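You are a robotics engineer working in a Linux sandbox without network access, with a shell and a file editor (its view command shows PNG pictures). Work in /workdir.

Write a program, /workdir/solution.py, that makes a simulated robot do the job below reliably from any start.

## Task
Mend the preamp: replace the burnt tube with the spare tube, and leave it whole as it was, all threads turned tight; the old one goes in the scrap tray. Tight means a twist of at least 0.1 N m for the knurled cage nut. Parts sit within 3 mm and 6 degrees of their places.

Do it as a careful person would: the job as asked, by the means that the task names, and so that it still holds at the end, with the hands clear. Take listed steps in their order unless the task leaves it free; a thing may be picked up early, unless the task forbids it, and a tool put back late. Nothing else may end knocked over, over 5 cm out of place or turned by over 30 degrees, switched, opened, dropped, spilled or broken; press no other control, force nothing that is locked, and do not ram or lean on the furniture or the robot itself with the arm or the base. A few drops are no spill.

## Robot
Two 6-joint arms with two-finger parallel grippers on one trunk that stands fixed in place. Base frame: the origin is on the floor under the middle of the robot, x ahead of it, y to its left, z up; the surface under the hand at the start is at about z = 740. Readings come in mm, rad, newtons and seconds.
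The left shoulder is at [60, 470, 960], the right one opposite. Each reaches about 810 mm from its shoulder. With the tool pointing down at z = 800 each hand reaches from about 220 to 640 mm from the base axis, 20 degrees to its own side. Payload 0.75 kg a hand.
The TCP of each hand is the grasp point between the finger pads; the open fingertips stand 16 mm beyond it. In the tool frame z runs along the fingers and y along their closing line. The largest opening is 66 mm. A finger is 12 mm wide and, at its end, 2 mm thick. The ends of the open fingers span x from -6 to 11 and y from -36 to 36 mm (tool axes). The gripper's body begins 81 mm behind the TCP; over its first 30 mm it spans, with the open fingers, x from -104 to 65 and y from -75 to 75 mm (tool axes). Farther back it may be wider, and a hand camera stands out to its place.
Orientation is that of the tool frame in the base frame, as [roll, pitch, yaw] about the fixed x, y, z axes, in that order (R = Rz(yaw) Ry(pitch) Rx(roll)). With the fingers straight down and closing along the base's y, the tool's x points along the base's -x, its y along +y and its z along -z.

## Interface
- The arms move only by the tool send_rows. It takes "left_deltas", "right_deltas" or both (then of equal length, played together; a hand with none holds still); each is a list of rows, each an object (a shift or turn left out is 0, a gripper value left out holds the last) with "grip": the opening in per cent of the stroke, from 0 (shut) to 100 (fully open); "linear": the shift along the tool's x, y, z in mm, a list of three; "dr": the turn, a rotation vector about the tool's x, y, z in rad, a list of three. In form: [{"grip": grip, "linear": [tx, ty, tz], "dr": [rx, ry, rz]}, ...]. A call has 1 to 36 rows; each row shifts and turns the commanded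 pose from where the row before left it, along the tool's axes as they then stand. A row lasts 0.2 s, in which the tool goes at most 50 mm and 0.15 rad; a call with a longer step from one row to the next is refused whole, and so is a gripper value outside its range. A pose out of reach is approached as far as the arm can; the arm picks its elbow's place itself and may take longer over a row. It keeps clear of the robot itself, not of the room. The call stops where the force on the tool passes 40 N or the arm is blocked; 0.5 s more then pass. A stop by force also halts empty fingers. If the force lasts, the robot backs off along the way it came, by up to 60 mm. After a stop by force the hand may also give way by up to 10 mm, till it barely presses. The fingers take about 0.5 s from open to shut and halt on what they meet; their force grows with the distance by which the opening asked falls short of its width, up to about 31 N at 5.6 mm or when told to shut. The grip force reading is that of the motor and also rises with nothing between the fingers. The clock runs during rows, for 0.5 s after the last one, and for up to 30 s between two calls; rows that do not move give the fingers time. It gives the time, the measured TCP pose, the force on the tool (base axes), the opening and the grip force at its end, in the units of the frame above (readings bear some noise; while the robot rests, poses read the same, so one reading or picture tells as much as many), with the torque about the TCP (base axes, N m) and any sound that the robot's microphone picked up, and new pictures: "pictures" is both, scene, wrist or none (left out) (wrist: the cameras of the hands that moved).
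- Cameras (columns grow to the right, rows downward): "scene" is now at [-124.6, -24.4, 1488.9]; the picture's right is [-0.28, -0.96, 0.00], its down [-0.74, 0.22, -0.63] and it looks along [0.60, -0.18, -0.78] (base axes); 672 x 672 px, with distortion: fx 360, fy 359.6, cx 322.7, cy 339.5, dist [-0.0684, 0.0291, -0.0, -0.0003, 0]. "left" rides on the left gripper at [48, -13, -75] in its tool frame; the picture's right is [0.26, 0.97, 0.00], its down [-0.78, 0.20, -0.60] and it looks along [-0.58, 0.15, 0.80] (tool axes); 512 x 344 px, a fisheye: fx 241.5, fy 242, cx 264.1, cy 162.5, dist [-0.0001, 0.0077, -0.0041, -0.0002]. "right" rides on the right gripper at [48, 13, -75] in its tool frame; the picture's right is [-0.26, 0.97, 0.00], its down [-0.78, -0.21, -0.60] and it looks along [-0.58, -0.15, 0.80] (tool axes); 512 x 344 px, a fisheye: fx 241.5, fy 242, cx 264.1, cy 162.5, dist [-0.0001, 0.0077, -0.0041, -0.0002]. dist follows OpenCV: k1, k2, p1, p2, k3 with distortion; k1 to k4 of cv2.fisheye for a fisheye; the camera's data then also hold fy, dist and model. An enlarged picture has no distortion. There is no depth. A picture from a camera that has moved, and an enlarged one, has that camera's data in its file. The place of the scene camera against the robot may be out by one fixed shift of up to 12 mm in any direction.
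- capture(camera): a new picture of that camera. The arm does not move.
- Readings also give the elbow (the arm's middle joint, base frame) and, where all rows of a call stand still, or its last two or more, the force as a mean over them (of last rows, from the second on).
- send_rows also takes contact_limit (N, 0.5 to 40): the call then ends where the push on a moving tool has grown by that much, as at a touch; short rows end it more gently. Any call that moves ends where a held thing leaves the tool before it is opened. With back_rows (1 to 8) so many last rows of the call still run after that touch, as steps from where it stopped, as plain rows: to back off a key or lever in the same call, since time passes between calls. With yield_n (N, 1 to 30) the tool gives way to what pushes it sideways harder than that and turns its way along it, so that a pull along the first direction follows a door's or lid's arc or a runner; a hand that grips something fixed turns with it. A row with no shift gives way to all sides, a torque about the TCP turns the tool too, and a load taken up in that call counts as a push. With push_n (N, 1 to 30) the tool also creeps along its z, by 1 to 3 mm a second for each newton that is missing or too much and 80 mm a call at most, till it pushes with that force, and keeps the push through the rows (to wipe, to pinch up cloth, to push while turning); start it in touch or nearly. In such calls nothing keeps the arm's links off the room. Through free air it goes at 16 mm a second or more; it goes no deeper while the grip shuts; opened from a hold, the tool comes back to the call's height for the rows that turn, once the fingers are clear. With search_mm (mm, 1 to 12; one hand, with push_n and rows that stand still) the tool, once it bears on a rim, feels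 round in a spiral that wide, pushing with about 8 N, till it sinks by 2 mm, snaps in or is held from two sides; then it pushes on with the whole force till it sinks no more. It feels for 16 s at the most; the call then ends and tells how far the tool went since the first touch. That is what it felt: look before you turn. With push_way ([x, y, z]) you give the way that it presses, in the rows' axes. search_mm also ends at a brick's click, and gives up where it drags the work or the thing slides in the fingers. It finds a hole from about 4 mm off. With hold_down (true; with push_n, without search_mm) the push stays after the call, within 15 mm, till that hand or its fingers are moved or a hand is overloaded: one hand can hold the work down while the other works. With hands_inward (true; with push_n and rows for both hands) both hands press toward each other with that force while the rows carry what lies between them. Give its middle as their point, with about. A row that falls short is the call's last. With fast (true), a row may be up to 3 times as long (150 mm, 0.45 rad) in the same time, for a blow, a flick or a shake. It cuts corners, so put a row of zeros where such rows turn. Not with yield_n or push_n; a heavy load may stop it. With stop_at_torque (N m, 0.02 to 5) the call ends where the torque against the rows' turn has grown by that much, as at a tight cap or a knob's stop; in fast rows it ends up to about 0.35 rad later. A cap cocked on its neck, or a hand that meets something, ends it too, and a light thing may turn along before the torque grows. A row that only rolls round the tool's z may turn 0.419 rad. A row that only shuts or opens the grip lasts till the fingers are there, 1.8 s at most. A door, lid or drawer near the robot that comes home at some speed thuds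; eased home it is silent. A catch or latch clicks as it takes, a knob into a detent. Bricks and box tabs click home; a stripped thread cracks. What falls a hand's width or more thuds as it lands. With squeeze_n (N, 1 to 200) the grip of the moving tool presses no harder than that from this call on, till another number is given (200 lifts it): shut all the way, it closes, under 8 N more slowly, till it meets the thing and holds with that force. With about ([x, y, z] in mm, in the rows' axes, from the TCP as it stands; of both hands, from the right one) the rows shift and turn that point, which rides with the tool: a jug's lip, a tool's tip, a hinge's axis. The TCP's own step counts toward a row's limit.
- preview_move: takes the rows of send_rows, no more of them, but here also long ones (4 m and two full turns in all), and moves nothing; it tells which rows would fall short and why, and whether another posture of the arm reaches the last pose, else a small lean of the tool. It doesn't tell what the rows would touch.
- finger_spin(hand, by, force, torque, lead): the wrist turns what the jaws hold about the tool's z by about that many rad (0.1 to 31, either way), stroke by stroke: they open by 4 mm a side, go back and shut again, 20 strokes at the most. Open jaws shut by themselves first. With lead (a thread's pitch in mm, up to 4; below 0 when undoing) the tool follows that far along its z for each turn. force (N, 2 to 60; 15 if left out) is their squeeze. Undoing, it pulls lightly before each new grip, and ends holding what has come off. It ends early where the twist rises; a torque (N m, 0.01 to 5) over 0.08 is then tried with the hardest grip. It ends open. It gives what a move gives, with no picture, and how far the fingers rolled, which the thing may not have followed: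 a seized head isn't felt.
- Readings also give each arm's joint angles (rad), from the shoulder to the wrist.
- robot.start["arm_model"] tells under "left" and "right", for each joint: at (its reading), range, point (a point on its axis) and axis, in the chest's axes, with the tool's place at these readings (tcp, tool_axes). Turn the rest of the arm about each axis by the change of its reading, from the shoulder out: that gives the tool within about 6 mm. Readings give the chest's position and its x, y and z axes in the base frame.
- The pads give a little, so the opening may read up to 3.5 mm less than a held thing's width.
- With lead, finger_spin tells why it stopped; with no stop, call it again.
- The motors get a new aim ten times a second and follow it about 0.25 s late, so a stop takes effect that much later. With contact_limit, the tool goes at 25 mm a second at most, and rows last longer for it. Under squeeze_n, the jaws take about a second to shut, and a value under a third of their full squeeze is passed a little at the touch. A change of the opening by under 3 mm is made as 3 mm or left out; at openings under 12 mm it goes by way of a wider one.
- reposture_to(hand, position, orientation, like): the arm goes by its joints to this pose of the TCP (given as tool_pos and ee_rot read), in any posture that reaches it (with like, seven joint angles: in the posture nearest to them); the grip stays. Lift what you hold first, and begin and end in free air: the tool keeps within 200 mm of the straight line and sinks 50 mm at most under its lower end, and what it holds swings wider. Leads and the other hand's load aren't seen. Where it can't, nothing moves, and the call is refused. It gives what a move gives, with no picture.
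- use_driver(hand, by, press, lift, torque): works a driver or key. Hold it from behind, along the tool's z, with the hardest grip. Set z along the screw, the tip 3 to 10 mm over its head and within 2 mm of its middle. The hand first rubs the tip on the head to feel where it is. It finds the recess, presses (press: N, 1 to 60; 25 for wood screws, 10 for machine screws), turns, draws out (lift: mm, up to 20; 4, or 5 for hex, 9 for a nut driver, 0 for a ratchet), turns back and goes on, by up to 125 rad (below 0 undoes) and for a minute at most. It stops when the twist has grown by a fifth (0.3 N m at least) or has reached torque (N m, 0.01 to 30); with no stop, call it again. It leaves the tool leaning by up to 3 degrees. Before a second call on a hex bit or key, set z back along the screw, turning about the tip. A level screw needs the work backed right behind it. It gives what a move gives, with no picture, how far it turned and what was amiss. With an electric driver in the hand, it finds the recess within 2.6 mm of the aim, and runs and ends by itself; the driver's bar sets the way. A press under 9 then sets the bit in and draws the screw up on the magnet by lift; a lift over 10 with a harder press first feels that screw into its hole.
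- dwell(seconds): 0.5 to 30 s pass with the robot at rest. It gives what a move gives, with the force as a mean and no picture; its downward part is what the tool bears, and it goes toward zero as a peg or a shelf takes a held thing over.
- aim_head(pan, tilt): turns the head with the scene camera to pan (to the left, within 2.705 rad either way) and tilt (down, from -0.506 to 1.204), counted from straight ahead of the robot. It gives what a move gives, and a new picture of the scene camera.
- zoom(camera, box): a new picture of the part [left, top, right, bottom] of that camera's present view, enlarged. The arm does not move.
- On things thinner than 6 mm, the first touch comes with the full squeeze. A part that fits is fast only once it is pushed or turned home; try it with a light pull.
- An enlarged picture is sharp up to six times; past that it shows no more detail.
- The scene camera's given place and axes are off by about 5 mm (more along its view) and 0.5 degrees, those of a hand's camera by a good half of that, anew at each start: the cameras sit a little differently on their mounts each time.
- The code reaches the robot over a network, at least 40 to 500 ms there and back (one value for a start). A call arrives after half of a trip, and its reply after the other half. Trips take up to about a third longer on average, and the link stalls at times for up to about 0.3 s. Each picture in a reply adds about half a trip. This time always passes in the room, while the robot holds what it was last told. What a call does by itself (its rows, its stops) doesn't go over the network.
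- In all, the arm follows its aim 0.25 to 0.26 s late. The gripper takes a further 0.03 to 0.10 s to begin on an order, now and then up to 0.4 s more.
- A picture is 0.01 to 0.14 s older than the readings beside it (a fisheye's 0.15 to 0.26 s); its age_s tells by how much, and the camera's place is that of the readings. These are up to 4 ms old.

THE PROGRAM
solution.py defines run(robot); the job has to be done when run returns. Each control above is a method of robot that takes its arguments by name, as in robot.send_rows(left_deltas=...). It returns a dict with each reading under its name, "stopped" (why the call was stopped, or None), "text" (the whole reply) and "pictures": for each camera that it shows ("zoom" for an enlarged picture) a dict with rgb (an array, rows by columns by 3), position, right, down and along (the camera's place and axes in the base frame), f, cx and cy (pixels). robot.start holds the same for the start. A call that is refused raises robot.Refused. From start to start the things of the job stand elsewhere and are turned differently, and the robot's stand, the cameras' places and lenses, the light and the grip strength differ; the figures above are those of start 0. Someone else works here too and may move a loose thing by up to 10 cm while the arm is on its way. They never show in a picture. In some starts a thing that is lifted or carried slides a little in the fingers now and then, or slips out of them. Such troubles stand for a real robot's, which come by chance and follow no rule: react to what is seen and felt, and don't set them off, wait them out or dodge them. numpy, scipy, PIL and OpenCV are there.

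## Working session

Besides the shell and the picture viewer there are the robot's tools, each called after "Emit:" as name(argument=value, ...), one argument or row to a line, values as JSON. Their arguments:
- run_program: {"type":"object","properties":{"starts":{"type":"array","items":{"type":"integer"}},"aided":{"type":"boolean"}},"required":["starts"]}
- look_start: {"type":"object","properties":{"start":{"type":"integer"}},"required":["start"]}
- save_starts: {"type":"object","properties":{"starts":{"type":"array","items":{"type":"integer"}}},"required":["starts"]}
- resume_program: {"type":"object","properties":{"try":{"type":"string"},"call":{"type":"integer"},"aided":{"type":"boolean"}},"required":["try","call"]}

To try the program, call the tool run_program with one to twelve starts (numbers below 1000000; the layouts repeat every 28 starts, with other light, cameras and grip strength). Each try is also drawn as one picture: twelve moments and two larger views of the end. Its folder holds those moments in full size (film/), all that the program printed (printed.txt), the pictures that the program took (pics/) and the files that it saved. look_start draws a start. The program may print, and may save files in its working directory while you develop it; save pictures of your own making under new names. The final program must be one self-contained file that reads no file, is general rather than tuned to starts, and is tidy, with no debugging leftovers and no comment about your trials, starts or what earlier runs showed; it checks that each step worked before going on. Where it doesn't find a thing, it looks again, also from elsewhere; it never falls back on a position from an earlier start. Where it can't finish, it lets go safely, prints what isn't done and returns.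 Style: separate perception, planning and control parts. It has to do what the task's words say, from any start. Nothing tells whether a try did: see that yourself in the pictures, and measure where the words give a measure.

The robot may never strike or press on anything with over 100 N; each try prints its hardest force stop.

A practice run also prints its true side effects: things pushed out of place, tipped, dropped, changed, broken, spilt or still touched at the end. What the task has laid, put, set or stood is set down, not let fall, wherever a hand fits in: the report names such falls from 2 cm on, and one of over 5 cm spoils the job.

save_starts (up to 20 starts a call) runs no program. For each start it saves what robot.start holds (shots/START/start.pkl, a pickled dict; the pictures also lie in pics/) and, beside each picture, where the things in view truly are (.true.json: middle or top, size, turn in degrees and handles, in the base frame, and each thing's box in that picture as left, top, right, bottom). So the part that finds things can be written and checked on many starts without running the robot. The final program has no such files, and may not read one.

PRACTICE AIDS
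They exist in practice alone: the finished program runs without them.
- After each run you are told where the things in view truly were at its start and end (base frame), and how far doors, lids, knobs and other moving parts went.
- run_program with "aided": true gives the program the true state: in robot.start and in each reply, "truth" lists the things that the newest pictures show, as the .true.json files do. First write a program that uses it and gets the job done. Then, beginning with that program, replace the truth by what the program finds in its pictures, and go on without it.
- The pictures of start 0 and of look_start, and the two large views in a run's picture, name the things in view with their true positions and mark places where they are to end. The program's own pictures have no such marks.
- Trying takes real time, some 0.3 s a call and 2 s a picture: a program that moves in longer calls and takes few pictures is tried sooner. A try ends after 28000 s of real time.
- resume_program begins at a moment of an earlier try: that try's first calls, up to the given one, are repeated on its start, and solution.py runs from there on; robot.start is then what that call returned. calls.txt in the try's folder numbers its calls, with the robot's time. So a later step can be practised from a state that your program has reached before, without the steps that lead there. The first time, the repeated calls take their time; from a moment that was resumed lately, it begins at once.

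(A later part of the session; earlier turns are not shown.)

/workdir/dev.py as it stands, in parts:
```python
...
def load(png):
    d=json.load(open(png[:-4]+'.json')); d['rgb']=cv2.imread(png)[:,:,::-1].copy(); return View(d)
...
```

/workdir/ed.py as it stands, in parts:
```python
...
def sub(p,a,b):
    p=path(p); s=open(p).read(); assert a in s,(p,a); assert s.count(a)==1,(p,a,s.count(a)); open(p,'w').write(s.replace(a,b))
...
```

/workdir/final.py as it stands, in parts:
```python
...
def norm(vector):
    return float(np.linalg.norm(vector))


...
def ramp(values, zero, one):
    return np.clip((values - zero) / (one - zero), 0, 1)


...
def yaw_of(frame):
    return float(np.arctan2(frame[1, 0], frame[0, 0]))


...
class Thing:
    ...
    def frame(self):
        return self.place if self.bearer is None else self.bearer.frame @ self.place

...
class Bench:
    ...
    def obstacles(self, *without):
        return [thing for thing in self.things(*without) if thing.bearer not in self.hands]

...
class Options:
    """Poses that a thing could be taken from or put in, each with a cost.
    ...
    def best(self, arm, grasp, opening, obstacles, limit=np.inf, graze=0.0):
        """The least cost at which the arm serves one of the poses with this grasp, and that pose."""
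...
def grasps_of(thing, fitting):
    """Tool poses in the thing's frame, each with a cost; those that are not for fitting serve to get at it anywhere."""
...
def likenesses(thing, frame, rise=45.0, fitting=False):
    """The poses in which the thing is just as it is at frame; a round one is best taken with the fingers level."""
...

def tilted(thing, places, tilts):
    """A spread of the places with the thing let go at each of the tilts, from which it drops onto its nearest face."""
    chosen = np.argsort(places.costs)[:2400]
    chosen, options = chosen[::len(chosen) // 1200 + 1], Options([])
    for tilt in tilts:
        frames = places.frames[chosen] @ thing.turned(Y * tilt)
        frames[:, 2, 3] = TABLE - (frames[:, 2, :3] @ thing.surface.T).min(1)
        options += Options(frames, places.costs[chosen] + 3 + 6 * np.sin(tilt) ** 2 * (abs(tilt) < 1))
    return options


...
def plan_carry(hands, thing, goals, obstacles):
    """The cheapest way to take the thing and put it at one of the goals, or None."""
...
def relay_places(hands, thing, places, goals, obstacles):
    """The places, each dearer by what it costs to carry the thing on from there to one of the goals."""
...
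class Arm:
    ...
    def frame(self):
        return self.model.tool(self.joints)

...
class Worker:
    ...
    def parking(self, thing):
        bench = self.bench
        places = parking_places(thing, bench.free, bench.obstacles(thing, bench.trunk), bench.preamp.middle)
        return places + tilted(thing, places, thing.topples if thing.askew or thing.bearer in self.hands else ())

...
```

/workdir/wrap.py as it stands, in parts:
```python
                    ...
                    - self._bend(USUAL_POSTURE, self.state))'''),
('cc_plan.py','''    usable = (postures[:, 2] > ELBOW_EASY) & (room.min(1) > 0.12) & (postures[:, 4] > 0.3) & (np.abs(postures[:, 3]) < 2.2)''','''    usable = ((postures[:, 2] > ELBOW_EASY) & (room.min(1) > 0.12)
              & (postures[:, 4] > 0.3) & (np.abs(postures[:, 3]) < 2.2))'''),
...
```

```bash
cd /workdir && cat src/f_job.py
```

```text
# ======================================================================
# Control: the moves that the job is made of
# ======================================================================

WRIST_END, NUT_IN_HAND, AWKWARD = 2.8, np.array([0.7, 0, 11.0]), 3.5


class Worker:
    def __init__(self, robot):
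        self.link = Link(robot)
        self.hands = [Hand(self.link, side) for side in ("left", "right")]
        self.bench = Bench(self.link, self.hands)

    # ---- getting about

    @staticmethod
    def home_of(hand):
        return upright((250, 550 * hand.sign, 1080), 0)

    def at_home(self, hand):
        return norm(hand.miss(self.home_of(hand))[:3]) < 40

    def travel(self, hand, goal):
        """Takes the hand to goal round all known things, the other hand having gone out of its way."""
        for other in self.hands:
            if other is not hand and not self.at_home(other):
                self.go(other, self.home_of(other))
        self.go(hand, goal)

    def go(self, hand, goal):
        obstacles, pace = self.bench.obstacles(), 26.0 if hand.held else 40.0
        for _ in range(3):
            if hand.follow(plan_route(hand, goal, obstacles, pace)):
                return
            if self.link.reply["stopped"]:
                break
        raise Setback(f"the {hand.side} arm was stopped on its way: {self.link.reply['stopped']}")

    def withdraw(self):
        for hand in self.hands:
            if not self.at_home(hand):
                self.go(hand, self.home_of(hand))

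    # ---- finding things

    def find_preamp(self):
        self.withdraw()
        for pan, tilt in ((0.25, 0.95), (0.0, 0.85), (0.4, 1.05), (-0.3, 1.0)):
            self.link.call("aim_head", pan=pan, tilt=tilt)
            if self.bench.find_preamp():
                return
        raise Setback("the preamp was not found")

    def calibrate(self, hand):
        """Measures the hand's camera against its fingers, and the arm against the preamp."""
        bench = self.bench
        for station in mount_poses(hand, bench.free, bench.obstacles())[:4]:
            self.travel(hand, station)
            if hand.find_mount():
                break
        else:
            raise Setback(f"the {hand.side} camera does not see its fingers")
        sightings = 0
        for back, height, yaw in ((40, 270, 0), (40, 240, -60), (80, 290, -30), (60, 260, 40)):
            self.travel(hand, upright(carry(bench.preamp.frame, (-back, 60 * hand.sign, height)),
                                      yaw * DEG * hand.sign))
            sightings += bench.bearings(hand)
            if sightings == 2:
                return
        raise Setback(f"the {hand.side} camera does not see the preamp")

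    def look_from_above(self, point):
        """Takes a free hand to where its camera sees round a point; gives that hand, or None."""
        station = lookout([hand for hand in self.hands if not hand.held], point, self.bench.obstacles())
        if station:
            station[0].grip(STROKE)
            self.travel(*station)
        return station and station[0]

    def look_round(self, part, point):
        """Looks for a fallen part round a point, from one side after another; tells whether it was found."""
        bench, point = self.bench, np.r_[point[:2], TABLE + 50]
        self.withdraw()
        sightings = [bench.sighting(bench.scene_view(point + lattice((-120, 120), (-130, 130), (-50, 90), 300)),
                                    part, bench.arms())]
        for offset in ((20, 0, 0), (-80, 0, 0), (60, 80, 0), (60, -80, 0)):
            hand = self.look_from_above(point + offset)
            if hand:
                view = hand.view()
                slack = 1.5 if norm(point - bench.preamp.middle) < 250 and bench.bearings(hand, view) else 5.0
                sightings.insert(0, bench.sighting(view, part, [hand.fingers(3)], slack))
                if len(sightings) > 2 and isinstance(part, Nut) and bench.find_fallen(part, sightings, point, 0.4):
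                    sightings[0] = bench.sighting(hand.close_view(part.corners, 2.5), part, [hand.fingers(3)], slack)
                if len(sightings) > 2 and bench.find_fallen(part, sightings, point):
                    return True
        return False

    def look_in_tray(self, tube):
        """Looks into the tray from one side and then another; tells whether the tube lies in it."""
        for offset in (0, -70):
            hand = self.look_from_above(self.bench.tray.middle + X * offset)
            if hand and self.bench.find_in_tray(hand, tube):
                return True
        return False

    def find_fallen(self, part):
        """Looks for a part where it fell; a nut or the bar, which may lie on its side, also where its colour shows."""
        bench, point = self.bench, part.last[:3, 3]
        if (part in bench.tubes and bench.tray.known and norm(point - bench.tray.middle) < 200
                and self.look_in_tray(part)):
            part.fallen = False
            return
        if (part.topples or bench.over_seat(part)) and self.look_round(part, point):
            return
        if part.topples:
            self.withdraw()
            if any(self.look_round(part, hint) for hint in bench.hints(part)):
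                return
        if part.known:
            part.lose()
        part.fallen = False

    def find(self, thing):
        """Makes sure of a thing's place: by the scene camera, else by the hands' cameras from several sides."""
        bench = self.bench
        if thing.fallen:
            self.find_fallen(thing)
        bench.survey()
        if thing.place is None and not all(map(self.at_home, self.hands)):
            self.withdraw()
            bench.survey()
        near = bench.preamp.middle * Y if thing.last is None else thing.last[:3, 3]
        points = lattice((200, 560), (-260, 580), TABLE, 210)
        for point in sorted(points, key=lambda point: norm((point - near)[:2]))[:8]:
            hand = None if thing.known else self.look_from_above(point)
            if hand:
                bench.scan(hand, thing, point)
        if not thing.known:
            thing.fallen = thing.tumbled
            raise Setback(f"the {thing.name} was not found")

    def glance(self, hand):
        """Takes the hand's bearings from high over the preamp and brings it back; tells whether that worked."""
        bench = self.bench
        back, station = inv(bench.preamp.frame) @ hand.frame, lookout([hand], bench.preamp.middle, bench.obstacles())
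        if station is None:
            return False
        self.travel(*station)
        if not bench.bearings(hand):
            return False
        self.travel(hand, bench.preamp.frame @ back)
        return True

    def sight(self, hand, thing, clear=False):
        """Looks at a thing before the hand comes nearer; a hand that is still clear may also look from elsewhere."""
        bench = self.bench
        if bench.preamp in (thing, thing.bearer) and not thing.askew:
            if not (bench.bearings(hand) or clear and self.glance(hand)):
                raise Setback("the preamp is not where it was")
        elif not (bench.locate_askew if thing.askew else bench.locate)(hand, thing):
            thing.lose(fallen=thing.askew)
            raise Setback(f"the {thing.name} is not where it was")

    def look(self, hand, clear=False):
        """Measures the held thing against the fingers and the hand against the preamp."""
        self.bench.measure_hold(hand)
        self.sight(hand, self.bench.preamp, clear)

    # ---- taking and putting

    def reach(self, hand, thing, grasp):
        """Brings the open fingers round a thing, looking as they come."""
        hand.grip(thing.opening)
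        self.travel(hand, shifted(thing.frame @ grasp, Z * 55))
        self.sight(hand, thing, clear=True)
        self.close_in(hand, thing, grasp)

    def close_in(self, hand, thing, grasp):
        for _ in range(2):
            hand.glide(shifted(thing.frame @ grasp, Z * 27), pace=10)
            self.sight(hand, thing)
            hand.glide(thing.frame @ grasp, pace=5)
            if hand.miss(thing.frame @ grasp)[2] > -5.5:
                hand.settle(thing.frame @ grasp, across=0.9, height=1.2, tilt=0.02, tries=3)
                return
            thing.doubt = self.bench.preamp.doubt = 3.0
        raise Setback(f"the fingers do not get round the {thing.name}")

    def clasp(self, hand, thing):
        hand.relax(grip_row(0), squeeze_n=thing.squeeze)
        self.check_grip(hand, thing)

    @staticmethod
    def check_grip(hand, thing):
        if abs(hand.opening - thing.width) > 3.5:
            if thing.askew or thing.bearer is None:
                thing.lose(fallen=thing.askew or bool(thing.topples))
            raise Setback(f"the {thing.name} is not between the fingers")

    @staticmethod
    def comes_free(hand, forces, proof=np.inf):
        """Pulls upwards with these forces in turn; where the thing stays, the hand goes back to where it was.

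        It stays, too, once the pull reads as proof (N): what gives then is the pads' hold on it.
        """
        start = hand.frame
        for force in forces:
            for _ in range(3):
                rise = hand.press(force * Z)
                if hand.position[2] > start[2, 3] + 11:
                    return True
                if rise < 1.5 or -hand.force[2] > proof:
                    break
            if -hand.force[2] > proof:
                break
        hand.glide(start, pace=4)
        return False

    def take(self, thing, plan):
        hand, preamp = plan.hand, self.bench.preamp
        rise, plugged = thing.rise if thing.bearer else 45.0, isinstance(thing, Tube) and thing.bearer is preamp
        self.reach(hand, thing, plan.turn @ plan.grasp)
        start = clear = thing.frame @ plan.turn @ plan.grasp
        if isinstance(thing, Cage) and thing.askew:
            clear = shifted(preamp.frame @ thing.seat, Z * (thing.place - thing.seat)[2, 3]) @ plan.grasp
        self.clasp(hand, thing)
        offset = (inv(hand.frame) @ start)[:3, 3] * [1, 0, 1]
        if plugged and not self.comes_free(hand, (4, 7, 10, 14, 18)):
            raise Setback("the tube does not come out of its socket")
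        hand.held, thing.bearer, thing.place = thing, hand, pose(offset) @ inv(plan.grasp)
        thing.doubt, thing.seated, thing.askew = 3.0 if thing.askew else 1.5, False, False
        hand.glide(shifted(start, Z * 12), shifted(clear, Z * rise), pace=8)
        self.bench.measure_hold(hand)

    def parking(self, thing):
        bench = self.bench
        places = parking_places(thing, bench.free, bench.obstacles(thing, bench.trunk), bench.preamp.middle)
        return places + tilted(thing, places, thing.topples if thing.askew or thing.bearer in self.hands else ())

    def best_for(self, hand, places):
        """The best of the places for the held thing as it is held, or None."""
        return places.best(hand, inv(hand.held.place), hand.held.opening, self.bench.obstacles())[1]

    def fetch(self, thing, goals, hands):
        """Takes a thing up in a grip that suits one of the goals, by way of a handier spot on the table if need be."""
        if thing.bearer in self.hands:
            if thing.bearer in hands and self.best_for(thing.bearer, goals) is not None:
                return thing.bearer
            self.set_down(thing.bearer, self.parking(thing))
            self.find(thing)
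        obstacles = self.bench.obstacles(thing)
        plan = plan_carry(hands, thing, goals, obstacles)
        if plan is None or plan.cost > AWKWARD and thing.bearer is None:
            places = relay_places(hands, thing, self.parking(thing), goals, obstacles)
            relay = plan_carry(self.hands, thing, places, obstacles)
            if relay and (plan is None or relay.cost < 1.5 * plan.cost):
                self.take(thing, relay)
                self.set_down(relay.hand, places)
                if not thing.known:
                    self.find(thing)
                plan = plan_carry(hands, thing, goals, obstacles)
        if plan is None:
            raise Setback(f"no hand can carry the {thing.name}")
        self.take(thing, plan)
        return plan.hand

    def release(self, hand, bearer):
        thing, hand.held = hand.held, None
        thing.hand_to(bearer)
        hand.relax(grip_row(thing.opening), {})
        hand.glide(shifted(hand.frame, 40 * (-hand.frame[:3, 2] if thing.on_edge else Z)), pace=12)

    def set_down(self, hand, places, vessel=None):
        """Sets the held thing down at the best place, on the table or in a vessel, and lets go once it bears."""
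        thing = hand.held
        for lift in (0, 5, 11):
            goal = self.best_for(hand, Options(shifted(places.frames, Z * lift), places.costs))
            if goal is not None:
                break
        else:
            raise Setback(f"there is no place for the {thing.name}")
        self.travel(hand, shifted(goal @ inv(thing.place), Z * 45))
        self.bench.measure_hold(hand)
        if vessel:
            place = inv(vessel.frame) @ goal
            self.sight(hand, vessel)
            goal = vessel.frame @ place
            hand.glide(shifted(goal @ inv(thing.place), Z * 35), pace=8)
        tool = goal @ inv(thing.place)
        hand.glide(shifted(tool, Z * 9), pace=8)
        hand.glide(shifted(tool, -Z * (2 + lift / 2)), pace=3, push=-Z * (thing.weight + 0.7), rest=1)
        if hand.miss(tool)[2] < -8:
            raise Setback(f"something is in the way of the {thing.name}")
        self.release(hand, vessel)
        if thing.topples and thing.frame[2, 2] < np.cos(12 * DEG):
            thing.lose(fallen=True)
        elif not vessel:
            thing.lay(thing.spot)
            thing.doubt = 3.0

    def seat(self, hand, places):
        """Lowers the held part into its seat on the preamp and presses it home."""
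        part, preamp, goal = hand.held, self.bench.preamp, self.best_for(hand, places)
        if goal is None:
            raise Setback(f"the {part.name} cannot be put in as it is held")
        place = inv(preamp.frame) @ goal

        def tool(height, aside=0 * Z):
            return shifted(preamp.frame @ place, Z * height + aside) @ inv(part.place)

        def amiss():
            return carry(part.frame, Z * part.lead) - carry(preamp.frame @ place, Z * part.lead)

        self.travel(hand, tool(part.rise))
        self.look(hand, clear=True)
        if isinstance(part, Cage):
            hand.settle(tool(part.rise), across=1.0, height=3, tilt=0.012, tries=3)
        for _ in range(4):
            hand.glide(tool(part.entry + 6), pace=7)
            self.look(hand)
            hand.settle(tool(part.entry + 4), carry(part.place, Z * part.lead),
                        across=0.5, height=2, tilt=0.008, tries=5)
            self.link.sounds, part.doubt = "", 2.0
            hand.glide(tool(part.entry - 8), pace=2.5, rest=1)
            if amiss()[2] > part.entry - 5:
                hand.feel_in()
            if amiss()[2] < part.entry - 4:
                hand.glide(tool(0, amiss() * [1, 1, 0]), pace=2.5, rest=1)
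                if self.press_home(hand, place) or self.swing_in(hand, place) and self.press_home(hand, place):
                    break
        else:
            raise Setback(f"the {part.name} does not go home")
        self.release(hand, preamp)
        part.place, preamp.doubt = place, 1.5
        self.check_seat(hand, part)

    def press_home(self, hand, place):
        """Presses the held part down; a tube is home when it snaps in, any other part when it is seen to be down."""
        part = hand.held
        for force in part.presses:
            if "snap" not in self.link.sounds:
                hand.press(-force * Z)
        hand.relax({})
        if isinstance(part, Tube):
            return "snap" in self.link.sounds
        self.look(hand)
        amiss = twist_between(self.bench.preamp.frame @ place, part.frame)
        return amiss[2] < 4 and norm(amiss[3:]) < 0.04

    def swing_in(self, hand, place):
        """Where just one end of the held part is on its post, swings the other across its own; tells whether it did."""
        part, seat = hand.held, self.bench.preamp.frame @ place
        holes = [(0, side * POST_Y, part.lead) for side in (-1, 1)]
        low, high = sorted(carry(part.frame, holes), key=lambda hole: hole[2])
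        if isinstance(part, Tube) or high[2] - low[2] < 0.6 * part.entry:
            return False
        start, askew = hand.frame, twist_between(seat, part.frame)[5]
        hand.glide(*(twist_pose(np.r_[0, 0, -sink, 0, 0, swing - askew], low) @ start
                     for sink, swing in ((1, 0), (2, -0.025), (3, 0.025), (4, 0))), pace=1.2, push=-2 * Z)
        hand.glide(shifted(hand.frame, Z * (seat[2, 3] - part.frame[2, 3])), pace=2.5, rest=1)
        return True

    def check_seat(self, hand, part):
        amiss = self.bench.measure_seat(hand, part)
        part.seated = amiss is None or (max(norm(amiss[:2]), amiss[2]) < 4 and norm(amiss[3:]) < 0.05)
        if not part.seated:
            part.put(twist_pose(amiss, part.middle) @ part.frame)
            part.askew = True
            raise Setback(f"the {part.name} does not sit in its place")

    # ---- the nuts

    def over_post(self, hand, nut, height, wrist, point=NUT_IN_HAND):
        """The tool with this point of it on the nut's post and its last joint at wrist, as upright as it can be."""
        goal = carry(self.bench.preamp.frame, (*nut.seat[:2, 3], height))
        tool = upright(goal, 0)
        for _ in range(4):
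            tool = hand.within_reach(shifted(tool, goal - carry(tool, point)))
            tool = tool @ flat(0 * Z, hand.sign * hand.model.postures(tool[None])[0, 5] - wrist)
        return shifted(tool, goal - carry(tool, point))

    def hand_for(self, nut):
        spot = carry(self.bench.preamp.frame, nut.seat[:3, 3])
        return min(self.hands, key=lambda hand: norm(spot - hand.kinematics.shoulder))

    def grip_on_post(self, hand, nut, wrist):
        """The tool round a nut on its post, with the fingertips clear of the cage however it leans."""
        lean = norm(self.over_post(hand, nut, NUT_FOOT, wrist)[:2, 2])
        return self.over_post(hand, nut, NUT_FOOT + max(6 + 0.45 * (nut.place[2, 3] - NUT_FOOT), 5.6 + 14 * lean),
                              wrist)

    def regrip(self, hand, nut, wrist):
        """Shuts the fingers on a nut on its post with the last joint at wrist, from afar or after a stroke.

        The wrist turns back above the nut, where the open fingers cannot catch in the cage.
        """
        grip = self.grip_on_post(hand, nut, wrist)
        if norm(hand.miss(grip)[:3]) > 15:
            self.reach(hand, nut, inv(nut.frame) @ grip)
        else:
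            hand.relax(grip_row(nut.opening))
            hand.lift(27, pace=8)
            hand.roll(wrist - hand.wrist)
            self.bench.preamp.doubt = 1.5
            self.close_in(hand, nut, inv(nut.frame) @ grip)
        hand.settle(self.grip_on_post(hand, nut, wrist), NUT_IN_HAND, across=0.8, height=1.4, tilt=0.03)
        self.clasp(hand, nut)

    @staticmethod
    def count_turn(nut, angle):
        nut.place[2, 3] = np.clip(nut.place[2, 3] + PITCH * angle / (2 * np.pi), NUT_FOOT, NUT_FOOT + THREAD)

    def unscrew(self, nut):
        """Turns a nut off its post and lifts it clear."""
        hand, nut.seated = self.hand_for(nut), False
        for _ in range(12):
            self.regrip(hand, nut, -WRIST_END)
            start, grasp = hand.wrist, inv(nut.frame) @ hand.frame
            hand.roll(WRIST_END - start)
            self.check_grip(hand, nut)
            self.count_turn(nut, hand.wrist - start)
            if nut.place[2, 3] > NUT_FOOT + THREAD - 0.2 and self.comes_free(hand, (3, 4, 5.5)):
                break
        else:
            raise Setback(f"the {nut.name} does not come off")
        hand.held, nut.bearer, nut.place = nut, hand, inv(upright(Z * grasp[2, 3], 0))
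        nut.doubt = 2.0
        hand.lift(25, pace=10)
        self.bench.measure_hold(hand)

    @staticmethod
    def held_true(nut):
        """Tells whether a held nut can be turned about its own axis, with the fingertips clear of the cage."""
        foot = nut.place[:3, 3]
        return 13.0 < foot[2] < 21 and abs(foot[0] - NUT_IN_HAND[0]) < 2.8 and -nut.place[2, 2] > np.cos(0.14)

    def screw_on(self, hand):
        """Sets the held nut on its post and turns it till its thread holds against a pull."""
        nut = hand.held

        def tool(foot):
            return self.over_post(hand, nut, foot, WRIST_END, carry(nut.place, 0 * Z))

        self.travel(hand, tool(POST_TOP + 28))
        self.look(hand, clear=True)
        for push in (5, 6.5, 8, 8):
            hand.glide(tool(POST_TOP + 6), pace=7)
            self.look(hand)
            if nut.wrong_way_up or not self.held_true(nut):
                break
            hand.settle(tool(POST_TOP + 3), carry(nut.place, 0 * Z), across=0.4, height=1.5, tilt=0.02)
            hand.glide(tool(NUT_FOOT + THREAD - 2), pace=2, rest=1)
            start = hand.position
            hand.press(-push * Z)
            if hand.miss(tool(NUT_FOOT + THREAD))[2] < 5.5:
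                nut.misses += 1
                for _ in range(3):
                    if hand.wrist > 1 - WRIST_END and norm((hand.position - start)[:2]) < 5:
                        hand.roll(-WRIST_END - hand.wrist, pace=0.25, push=-push * Z, stop_at_torque=0.2)
            if not self.comes_free(hand, (3, 4.5), proof=15.5):
                hand.held, nut.bearer, nut.place = None, self.bench.preamp, shifted(nut.seat, Z * (THREAD - 0.9))
                nut.misses = 0
                return
            hand.roll(WRIST_END - hand.wrist)
            self.bench.preamp.doubt = 2.0
        self.set_down(hand, self.parking(nut))
        raise Setback(f"the thread of the {nut.name} does not take")

    def turn_over(self, nut):
        """Lays a nut on its side, and from there on its other face."""
        places = turning_places(self.hands, nut, self.parking(nut), self.bench.obstacles(nut))
        self.set_down(self.fetch(nut, places, self.hands), places)
        top = nut.last[:3, 2]
        self.find(nut)
        if nut.askew:
            nut.put(nut.frame @ nut.turned(Y * np.pi * (nut.frame[:3, 2] @ top > 0)))
            places = self.parking(nut)
            self.set_down(self.fetch(nut, places, self.hands), places)
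        nut.misses = 0

    def tighten(self, nut):
        """Runs a nut down in strokes; the last bit goes in small steps."""
        hand = self.hand_for(nut)
        for _ in range(12):
            self.regrip(hand, nut, WRIST_END)
            start = hand.wrist
            run = min(2 * np.pi * (nut.place[2, 3] - NUT_FOOT) / PITCH - 2.0, start + WRIST_END)
            if run > 0.3:
                hand.roll(-run, pace=0.35, stop_at_torque=0.08)
            tight = self.wind_up(hand, nut)
            self.count_turn(nut, hand.wrist - start)
            if tight and self.stays_tight(hand, nut):
                break
        else:
            nut.place, nut.misses = shifted(nut.seat, Z * THREAD), 3
            raise Setback(f"the {nut.name} does not come tight")
        hand.relax(grip_row(nut.opening), {})
        hand.lift(40, pace=12)
        run_down = nut.place[2, 3] < NUT_FOOT + 2
        nut.place, self.bench.preamp.doubt = nut.seat.copy(), 1.5
        amiss = self.bench.measure_seat(hand, nut)
        nut.seated = amiss is None or amiss[2] < (4.5 if run_down else 2.8)
        if not nut.seated:
            nut.place = shifted(nut.seat, Z * THREAD)
            raise Setback(f"the {nut.name} has jammed on its thread")

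    def stays_tight(self, hand, nut):
        """Tells whether a fresh grip meets the twist of a tight nut again."""
        self.regrip(hand, nut, min(hand.wrist + 1.2, WRIST_END))
        twists = []
        while len(twists) < 5 and max(twists, default=0) < 0.24:
            twists.append(hand.wind(-0.15))
        return twists[-1] >= 0.24 or np.median(twists[-3:]) > 0.16

    def wind_up(self, hand, nut):
        """Turns on in small steps to the end of the stroke; tells whether the twist is that of a tight nut."""
        twists = [0.0, 0.0]
        while hand.wrist > 0.2 - WRIST_END and len(twists) < 32:
            self.check_grip(hand, nut)
            twists.append(hand.wind(-0.2))
            if min(twists[-3:]) > 0.12 or min(twists[-2:]) > 0.17:
                return True
        return False
```

```bash
cd /workdir && cat src/g_job.py; sed -n 265,298p runs/056_start349/log.txt | cut -c1-200
```

```text
# ======================================================================
# Control: the job, step by step
# ======================================================================

TRIES_PER_STEP = 12


class Job(Worker):
    """Picks each step from where the parts are, so that it can go on after any setback."""

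    def __init__(self, robot):
        super().__init__(robot)
        self.uncalibrated, self.burnt = list(self.hands), None

    def steps_left(self):
        """What remains to be done, in its order: each step's name, its method and that method's arguments."""
        bench, steps = self.bench, []
        if self.uncalibrated:
            steps.append(("find the things on the bench", self.orient))
        steps += [(f"find where the {part.name} fell", self.find, part) for part in bench.movable if part.fallen]
        in_the_way = [part for part in (*bench.nuts, bench.cage, bench.bar)
                      if part.askew or not bench.spare.seated and (part.bearer is not None or not part.known)]
        in_the_way.sort(key=lambda part: part.askew and part.middle[2] < TABLE + 85)
        steps += [(f"take the {part.name} off", self.remove, part) for part in in_the_way]
        if self.burnt is None or self.burnt.bearer is not bench.tray:
            steps.append(("lay the burnt tube in the scrap tray", self.scrap))
        for part in (bench.spare, bench.bar, bench.cage):
            if steps or not part.seated:
                steps.append((f"fit the {part.name}", self.fit, part))
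        opened = bool(steps)
        return steps + [(f"screw the {nut.name} tight", self.fasten, nut)
                        for nut in bench.nuts[::-1] if opened or not nut.seated]

    def orient(self):
        bench = self.bench
        self.find_preamp()
        bench.find_leaflet()
        bench.survey()
        bench.preamp.doubt = 0.2
        while self.uncalibrated:
            self.calibrate(self.uncalibrated[0])
            self.uncalibrated.pop(0)
        for thing in (bench.spare, bench.tray):
            if thing.place is None:
                self.find(thing)

    def remove(self, part):
        if not part.known:
            return self.find(part)
        if isinstance(part, Nut) and part.bearer is self.bench.preamp and not part.askew:
            self.unscrew(part)
        self.bench.survey()
        places = self.parking(part)
        self.set_down(self.fetch(part, places, self.hands), places)

    def scrap(self):
        bench = self.bench
        if self.burnt is None:
            self.withdraw()
            self.burnt = bench.burnt_tube()
            if self.burnt is None:
                raise Setback("the burnt tube cannot be told from the others")
            self.burnt.see_as_burnt()
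            bench.spare.seat = self.burnt.seat
        self.find(bench.tray)
        if self.burnt.place is None:
            self.find(self.burnt)
        places = tray_places(bench.tray)
        self.set_down(self.fetch(self.burnt, places, self.hands), places, bench.tray)
        if not self.look_in_tray(self.burnt):
            self.burnt.lose(fallen=True)
            raise Setback("the burnt tube does not show in the tray")

    def fit(self, part):
        self.find(part)
        places = likenesses(part, self.bench.preamp.frame @ part.seat, part.rise, fitting=True)
        self.seat(self.fetch(part, places, self.hands), places)

    def fasten(self, nut):
        if nut.bearer is self.bench.preamp and nut.place[2, 3] > NUT_FOOT + THREAD - 0.2:
            self.unscrew(nut)
        if nut.wrong_way_up:
            self.find(nut)
            self.turn_over(nut)
        if nut.bearer is not self.bench.preamp:
            self.find(nut)
            places = self.parking(nut)
            self.screw_on(self.fetch(nut, Options(places.frames, places.costs, fitting=True), [self.hand_for(nut)]))
        self.tighten(nut)

    def recover(self):
        """After a setback: lets go of what is not being carried, clears the view and looks at the preamp afresh."""
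        bench = self.bench
        for hand in self.hands:
            if not hand.held and hand.squeeze > 5:
                hand.relax(grip_row(hand.opening + 11), {})
        if bench.cage.fallen and bench.over_seat(bench.cage):
            bench.cage.bearer, bench.cage.place, bench.cage.askew = bench.preamp, shifted(bench.cage.seat, 8 * Z), True
        self.find_preamp()
        bench.preamp.doubt = 3.0

    def work(self):
        """Takes the steps one by one. Whatever cuts a step short, the next begins with a fresh look."""
        failures, shaken = [], False
        while self.steps_left():
            name, step, *arguments = self.steps_left()[0]
            if failures.count(name) == TRIES_PER_STEP:
                return
            try:
                if shaken:
                    self.recover()
                shaken = False
                step(*arguments)
            except Exception as setback:
                print(f"Setback while trying to {name}: {setback}.")
                failures.append(name)
                shaken = True

    def leave(self):
        """Sets down whatever is still held and takes the hands away."""
        for hand in self.hands:
            try:
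                if hand.held:
                    self.set_down(hand, self.parking(hand.held))
                elif hand.squeeze > 5:
                    hand.relax(grip_row(hand.opening + 11), {})
                if not self.at_home(hand):
                    self.go(hand, self.home_of(hand))
            except Exception as setback:
                print(f"The {hand.side} hand is not clear: {setback}.")


def run(robot):
    job = Job(robot)
    job.work()
    job.leave()
    left = [name for name, *_ in job.steps_left()]
    print("Not done: " + "; ".join(left) + "." if left else "The preamp is mended.")
===== remove clamp bar
CHECKPOINT 327 call 327 t 591.5
  #328 t592 plan_carry clamp bar r 23.4: [498.  12. 817.] lean 44 az -114 camup e1.3 r0.9 -> [ 299. -203.  764.] lean 53 az -53 camup e2.0 r1.1
  #330 t607 go left [ 250.  550. 1080.] miss [ 1.  -0.1 -1.1] [-0.5  0.7  0.2] q [-0.34 -0.5   1.97 -0.06  1.68 -0.38]
  #331 t612 go right [498.  12. 872.] miss [3.  2.1 3.8] [ 0.2 -0.2 -0.3] q [0.71 0.74 1.28 0.76 0.49 1.69]
   fit#333 register n=258 s=0.73 [-0.5 -1.4 -0.7] [-0.1 -0.1 -0.1]
   fit#334 fit_loose n=40 s=0.67 [1.  1.7 0.2] [ 0.3  0.4 -0.6]
  #334 t614 fit_loose 0.67/40 [1.  1.7 0.2] [ 0.3  0.4 -0.6]
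  #334 t614 locate_askew True [clamp bar: est-true [3.9 1.  1.6] tilt 111.0/90 yaw 179.4/-90.0 true [504.0, 109.0, 802.0]]
  #335 t616 glide True miss [-1.3  0.5  0.6] [ 0.1 -0.3  0.1] F [-10.5 -10.5   6.2]
   fit#337 register n=228 s=0.68 [-0.5 -0.2 -0.3] [-0.1 -0.  -0. ]
   fit#338 fit_loose n=51 s=0.40 [-0.9  0.2 -0.1] [-0.1  0.4  0.3]
  #338 t618 fit_loose 0.40/51 [-0.9  0.2 -0.1] [-0.1  0.4  0.3]
  #338 t618 locate_askew True [clamp bar: est-true [3.  1.1 1.4] tilt 110.6/90 yaw 179.3/-90.0 true [504.0, 109.0, 802.0]]
  #339 t621 glide True miss [0.7 1.4 3.4] [ 0.5 -0.  -0.1] F [-5.5 -3.7  5. ]
  #342 t625 settle [-0.8 -0.5 -0.1] [-0.5  0.1  0. ]
  #343 t626 clasp open 8.3 sq 32.4 [clamp bar: est-true [1.  1.1 0.4] tilt 110.6/112 yaw 179.3/-89.0 true [506.0, 109.0, 803.0]]
  #344 t629 glide True miss [ 0.4 -0.5 -0.5] [0.1 0.  0. ] F [ 1.2  2.2 -9.6]
   fit#346 fitted n=31 s=0.79 [-1.1 -0.2  2.5] [ 4.  -0.6  1.3]
  #346 t630 measure_hold True open 8.3 [clamp bar: est-true [-3.   0.6 10.2] tilt 111.3/111 yaw -169.4/-90.0 true [507.0, 110.0, 849.0]]
  #348 t646 go right [530. -90. 807.] miss [ 0.5 -1.1 -4.3] [-0.7 -0.1  0.1] q [ 0.79  0.75  1.56 -1.41  0.46 -0.26]
   fit#350 fitted n=27 s=0.93 [-0.  -0.  -0.7] [ 1.8 -0.   0.2]
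  #350 t648 measure_hold True open 8.3 [clamp bar: est-true [-4.3 -6.1  5.6] tilt 49.4/51 yaw -118.3/153.0 true [627.0, -127.0, 793.0]]
  #351 t650 glide True miss [-1.8  0.3 -2.2] [-0.2  0.3  0.1] F [ -8.2 -10.    7.6]
  #352 t652 glide True miss [-2.1 -1.1 -4. ] [-0.1  0.6 -0.2] F [-7.9 -8.6 10.5]
  #354 t656 glide True miss [-0.5  1.9  3.5] [ 0.2 -0.3 -0. ] F [ 10.   11.  -10.7]
===== find_fallen clamp bar
  #355 t662 go right [ 250. -550. 1080.] miss [ 0.9 -0.  -2.4] [ 0.3  0.7 -0.1] q [-0.44 -0.47  1.96  0.08  1.65 -0.39]
  #359 t671 go right [ 579. -174. 1015.] miss [-0.9 -0.8 -0.3] [-0.1 -0.2 -0.1] q [0.44 0.6  0.88 0.24 1.23 2.82]
  #363 t677 go right [ 526. -206. 1015.] miss [-0.8  0.3  1.8] [0.3 0.2 0.2] q [0.33 0.52 1.04 0.49 1.43 1.93]
  #365 pose_of_fallen ['0.92/222', '0.90/308', '0.89/216']
  #365 t678 find_fallen clamp bar True askew False edge False [ 176. -238.    4.] [clamp bar: est-true [ 1.5 -0.6  0.5] tilt 0.0/0 yaw -122.7/147.0 true [630.0, -128.0, 744.0]]
  #366 t678 search clamp bar False [clamp bar: est-true [ 1.5 -0.6  0.5] tilt 0.0/0 yaw -122.7/147.0 true [630.0, -128.0, 744.0]]
===== scrap
```

```bash
cd /workdir && cat t66.py | head -30; grep -n CHECKPOINT runs/056_start349/log.txt | sed -n 8,14p
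```

```text
from t65 import *
import time
def show(c,th,b):
    if c is None: return 'NONE'
    def d(f):
        t=f@c.grasp; q=c.hand.model.postures(t[None])[0]
        return f"{t[:3,3].round()} lean {np.degrees(np.arccos(min(1,-t[2,2]))):.0f} cam{'up' if t[2,0]>0 else 'dn'} e{q[2]:.1f} r{q[3]:.1f}"
    t=th.frame@c.turn@c.grasp; q=c.hand.model.postures(shifted(t,1.5*Z)[None])
    return f"{c.hand.side[0]} {c.cost:.1f} h {carry(c.grasp,PAD).round()} gap {clearances(c.hand,q,finger_balls(th.opening),b.obstacles(th))[0]:.1f} roll {np.degrees(np.arcsin(t[2,1])):.0f}: {d(th.frame@c.turn)} -> {d(c.goal)}"
for s,c,w in cases:
    b=w.bench; part=w.burnt; goals=tray_places(b.tray); obs=b.obstacles(part); t0=time.time()
    p=plan_carry(w.hands,part,goals,obs); print(s,show(p,part,b),f'{time.time()-t0:.1f}')
    if p is None:
        places=relay_places(w.hands,part,w.parking(part),goals,obs)
        print('   relay',show(plan_carry(w.hands,part,places,obs),part,b),f'{time.time()-t0:.1f}')
246:CHECKPOINT 304 call 304 t 544.6
266:CHECKPOINT 327 call 327 t 591.5
299:CHECKPOINT 366 call 366 t 678.1
323:CHECKPOINT 388 call 388 t 720.7
338:CHECKPOINT 405 call 405 t 744.6
386:CHECKPOINT 442 call 442 t 815.8
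428:CHECKPOINT 483 call 483 t 885.6
```

```bash
cd /workdir && cat > t67.py <<'E'
from dev import *
import pickle,time
n,w,off=pickle.load(open('runs/056_start349/ck_483.pkl','rb'))
b=w.bench; part=b.bar; obs=b.obstacles(part)
print(part.middle, np.degrees(yaw_of(part.frame)), part.askew, part.on_edge)
goals=likenesses(part,b.preamp.frame@part.seat,part.rise,fitting=True)
print('direct',plan_carry(w.hands,part,goals,obs))
park=w.parking(part); print('park',len(park.frames))
places=relay_places(w.hands,part,park,goals,obs); print('relay places',len(places.frames))
for f in places.frames[:400:10]: print(f[:2,3].round(), round(np.degrees(yaw_of(f))),end='; ')
print()
starts=likenesses(part,part.frame,45.)
for hand in w.hands:
    for grasp,cost in grasps_of(part,False):
        t,s=starts.best(hand,grasp,part.opening,obs)
        if s is not None:
            print(hand.side,grasp[:3,3].round(),round(cost,1),round(t,1),places.best(hand,grasp,part.opening,obs)[0], park.best(hand,grasp,part.opening,obs)[0])
E
python t67.py
```

```text
[ 628.63 -125.38  744.5 ] -122.71569563251253 False False
direct None
park 300
relay places 96
[320. 373.] -180; [470. 373.] -150; [440. 403.] -120; [440. 403.] -90; [350. 403.] -30; [590. 433.] -30; [500. 403.] 30; [470. 433.] 60; [380. 433.] 120; [560. 373.] 150; 
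```

```bash
cd /workdir && cat ed.py && grep -n "def ramp" -A4 src/a_geom.py && grep -n "shoulder" src/*.py | head -20
```

```text
import os
def path(p): return '/workdir/'+p if os.path.exists('/workdir/'+p) else '/workdir/src/'+p
def sub(p,a,b):
    p=path(p); s=open(p).read(); assert a in s,(p,a); assert s.count(a)==1,(p,a,s.count(a)); open(p,'w').write(s.replace(a,b))
def between(p,a,b,new):
    p=path(p); s=open(p).read(); i=s.index(a); j=s.index(b,i) if b else len(s); open(p,'w').write(s[:i]+new+s[j:])
92:def ramp(values, zero, one):
93-    return np.clip((values - zero) / (one - zero), 0, 1)
94-
95-
96-def lattice(xs, ys, zs, spacing):
src/c_kin.py:23:        self.shoulder, self.mirror = points[1], np.where(np.abs(axes[:, 2]) > 0.5, np.sign(axes[:, 2]), 1)
src/c_kin.py:45:        wrist = frames[:, :3, 3] - HAND_LENGTH * frames[:, :3, 2] - self.shoulder
src/c_kin.py:62:        elbows = self.shoulder + upper.apply(self.upper * Z)
src/c_kin.py:136:        """Where the shoulder is, and how far the wrist is from it at this reading of the elbow."""
src/d_hand.py:94:        shoulder, span = self.model.span(elbow)
src/d_hand.py:96:            arm = carry(goal, -HAND_LENGTH * Z) - shoulder
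src/d_hand.py:365:        for start, end in ((self.kinematics.shoulder, elbow), (elbow, wrist)):
src/f_job.py:386:        return min(self.hands, key=lambda hand: norm(spot - hand.kinematics.shoulder))
```

```bash
cd /workdir && python - <<'E'
from ed import *
sub('f_job.py','''        return places + tilted(thing, places, thing.topples if thing.askew or thing.bearer in self.hands else ())
''','''        tilts = thing.topples if thing.askew or thing.bearer in self.hands else ()
        return places + tilted(thing, within_easy_reach(self.hands, places), tilts)
''')
sub('cc_plan.py','''def tilted(thing, places, tilts):''','''def within_easy_reach(hands, places):
    """The places, dearer where a thing that is left there could hardly be taken from above."""
    shoulders = np.array([hand.kinematics.shoulder[:2] for hand in hands])
    spans = np.linalg.norm(places.frames[:, None, :2, 3] - shoulders, axis=2).min(1)
    return Options(places.frames, places.costs + 30 * ramp(spans, 520, 620))


def tilted(thing, places, tilts):''')
E
cat > t68.py <<'E'
from dev import *
import pickle,time
n,w,off=pickle.load(open('runs/056_start349/ck_327.pkl','rb'))
b=w.bench; part=b.bar; obs=b.obstacles(part)
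t0=time.time()
p=plan_carry(w.hands,part,w.parking(part),obs); print(p.cost,p.hand.side,p.goal[:3,3],time.time()-t0)
E
python t68.py; ./build.sh; awk 'length>120' final.py | head; grep -n "^ *#" final.py | head -60
```

```text
23.38437015552504 right [ 293.52 -102.56  749.56] 1.2440805435180664
  2865  16709 141438 final.py
20:# ======================================================================
21:# Geometry helpers (mm, rad; poses are 4x4 matrices)
22:# ======================================================================
125:# ======================================================================
126:# Perception: cameras, solid models and edge fitting
127:# ======================================================================
515:# ======================================================================
516:# Perception: models of the things
517:# ======================================================================
769:# ======================================================================
770:# Perception: finding things by their colours
771:# ======================================================================
942:# ======================================================================
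943:# Perception: a part that has fallen and may lie in any way
944:# ======================================================================
1090:# ======================================================================
1091:# Perception: what is known of the bench, and the looks that keep it true
1092:# ======================================================================
1359:# ======================================================================
1360:# Planning: arm kinematics
1361:# ======================================================================
1520:# ======================================================================
1521:# Planning: clearance, grasps, places and routes
1522:# ======================================================================
1832:# ======================================================================
1833:# Control: one arm with its gripper and camera
1834:# ======================================================================
2202:# ======================================================================
2203:# Control: the moves that the job is made of
2204:# ======================================================================
2215:    # ---- getting about
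2245:    # ---- finding things
2370:    # ---- taking and putting
2573:    # ---- the nuts
2728:# ======================================================================
2729:# Control: the job, step by step
2730:# ======================================================================
```

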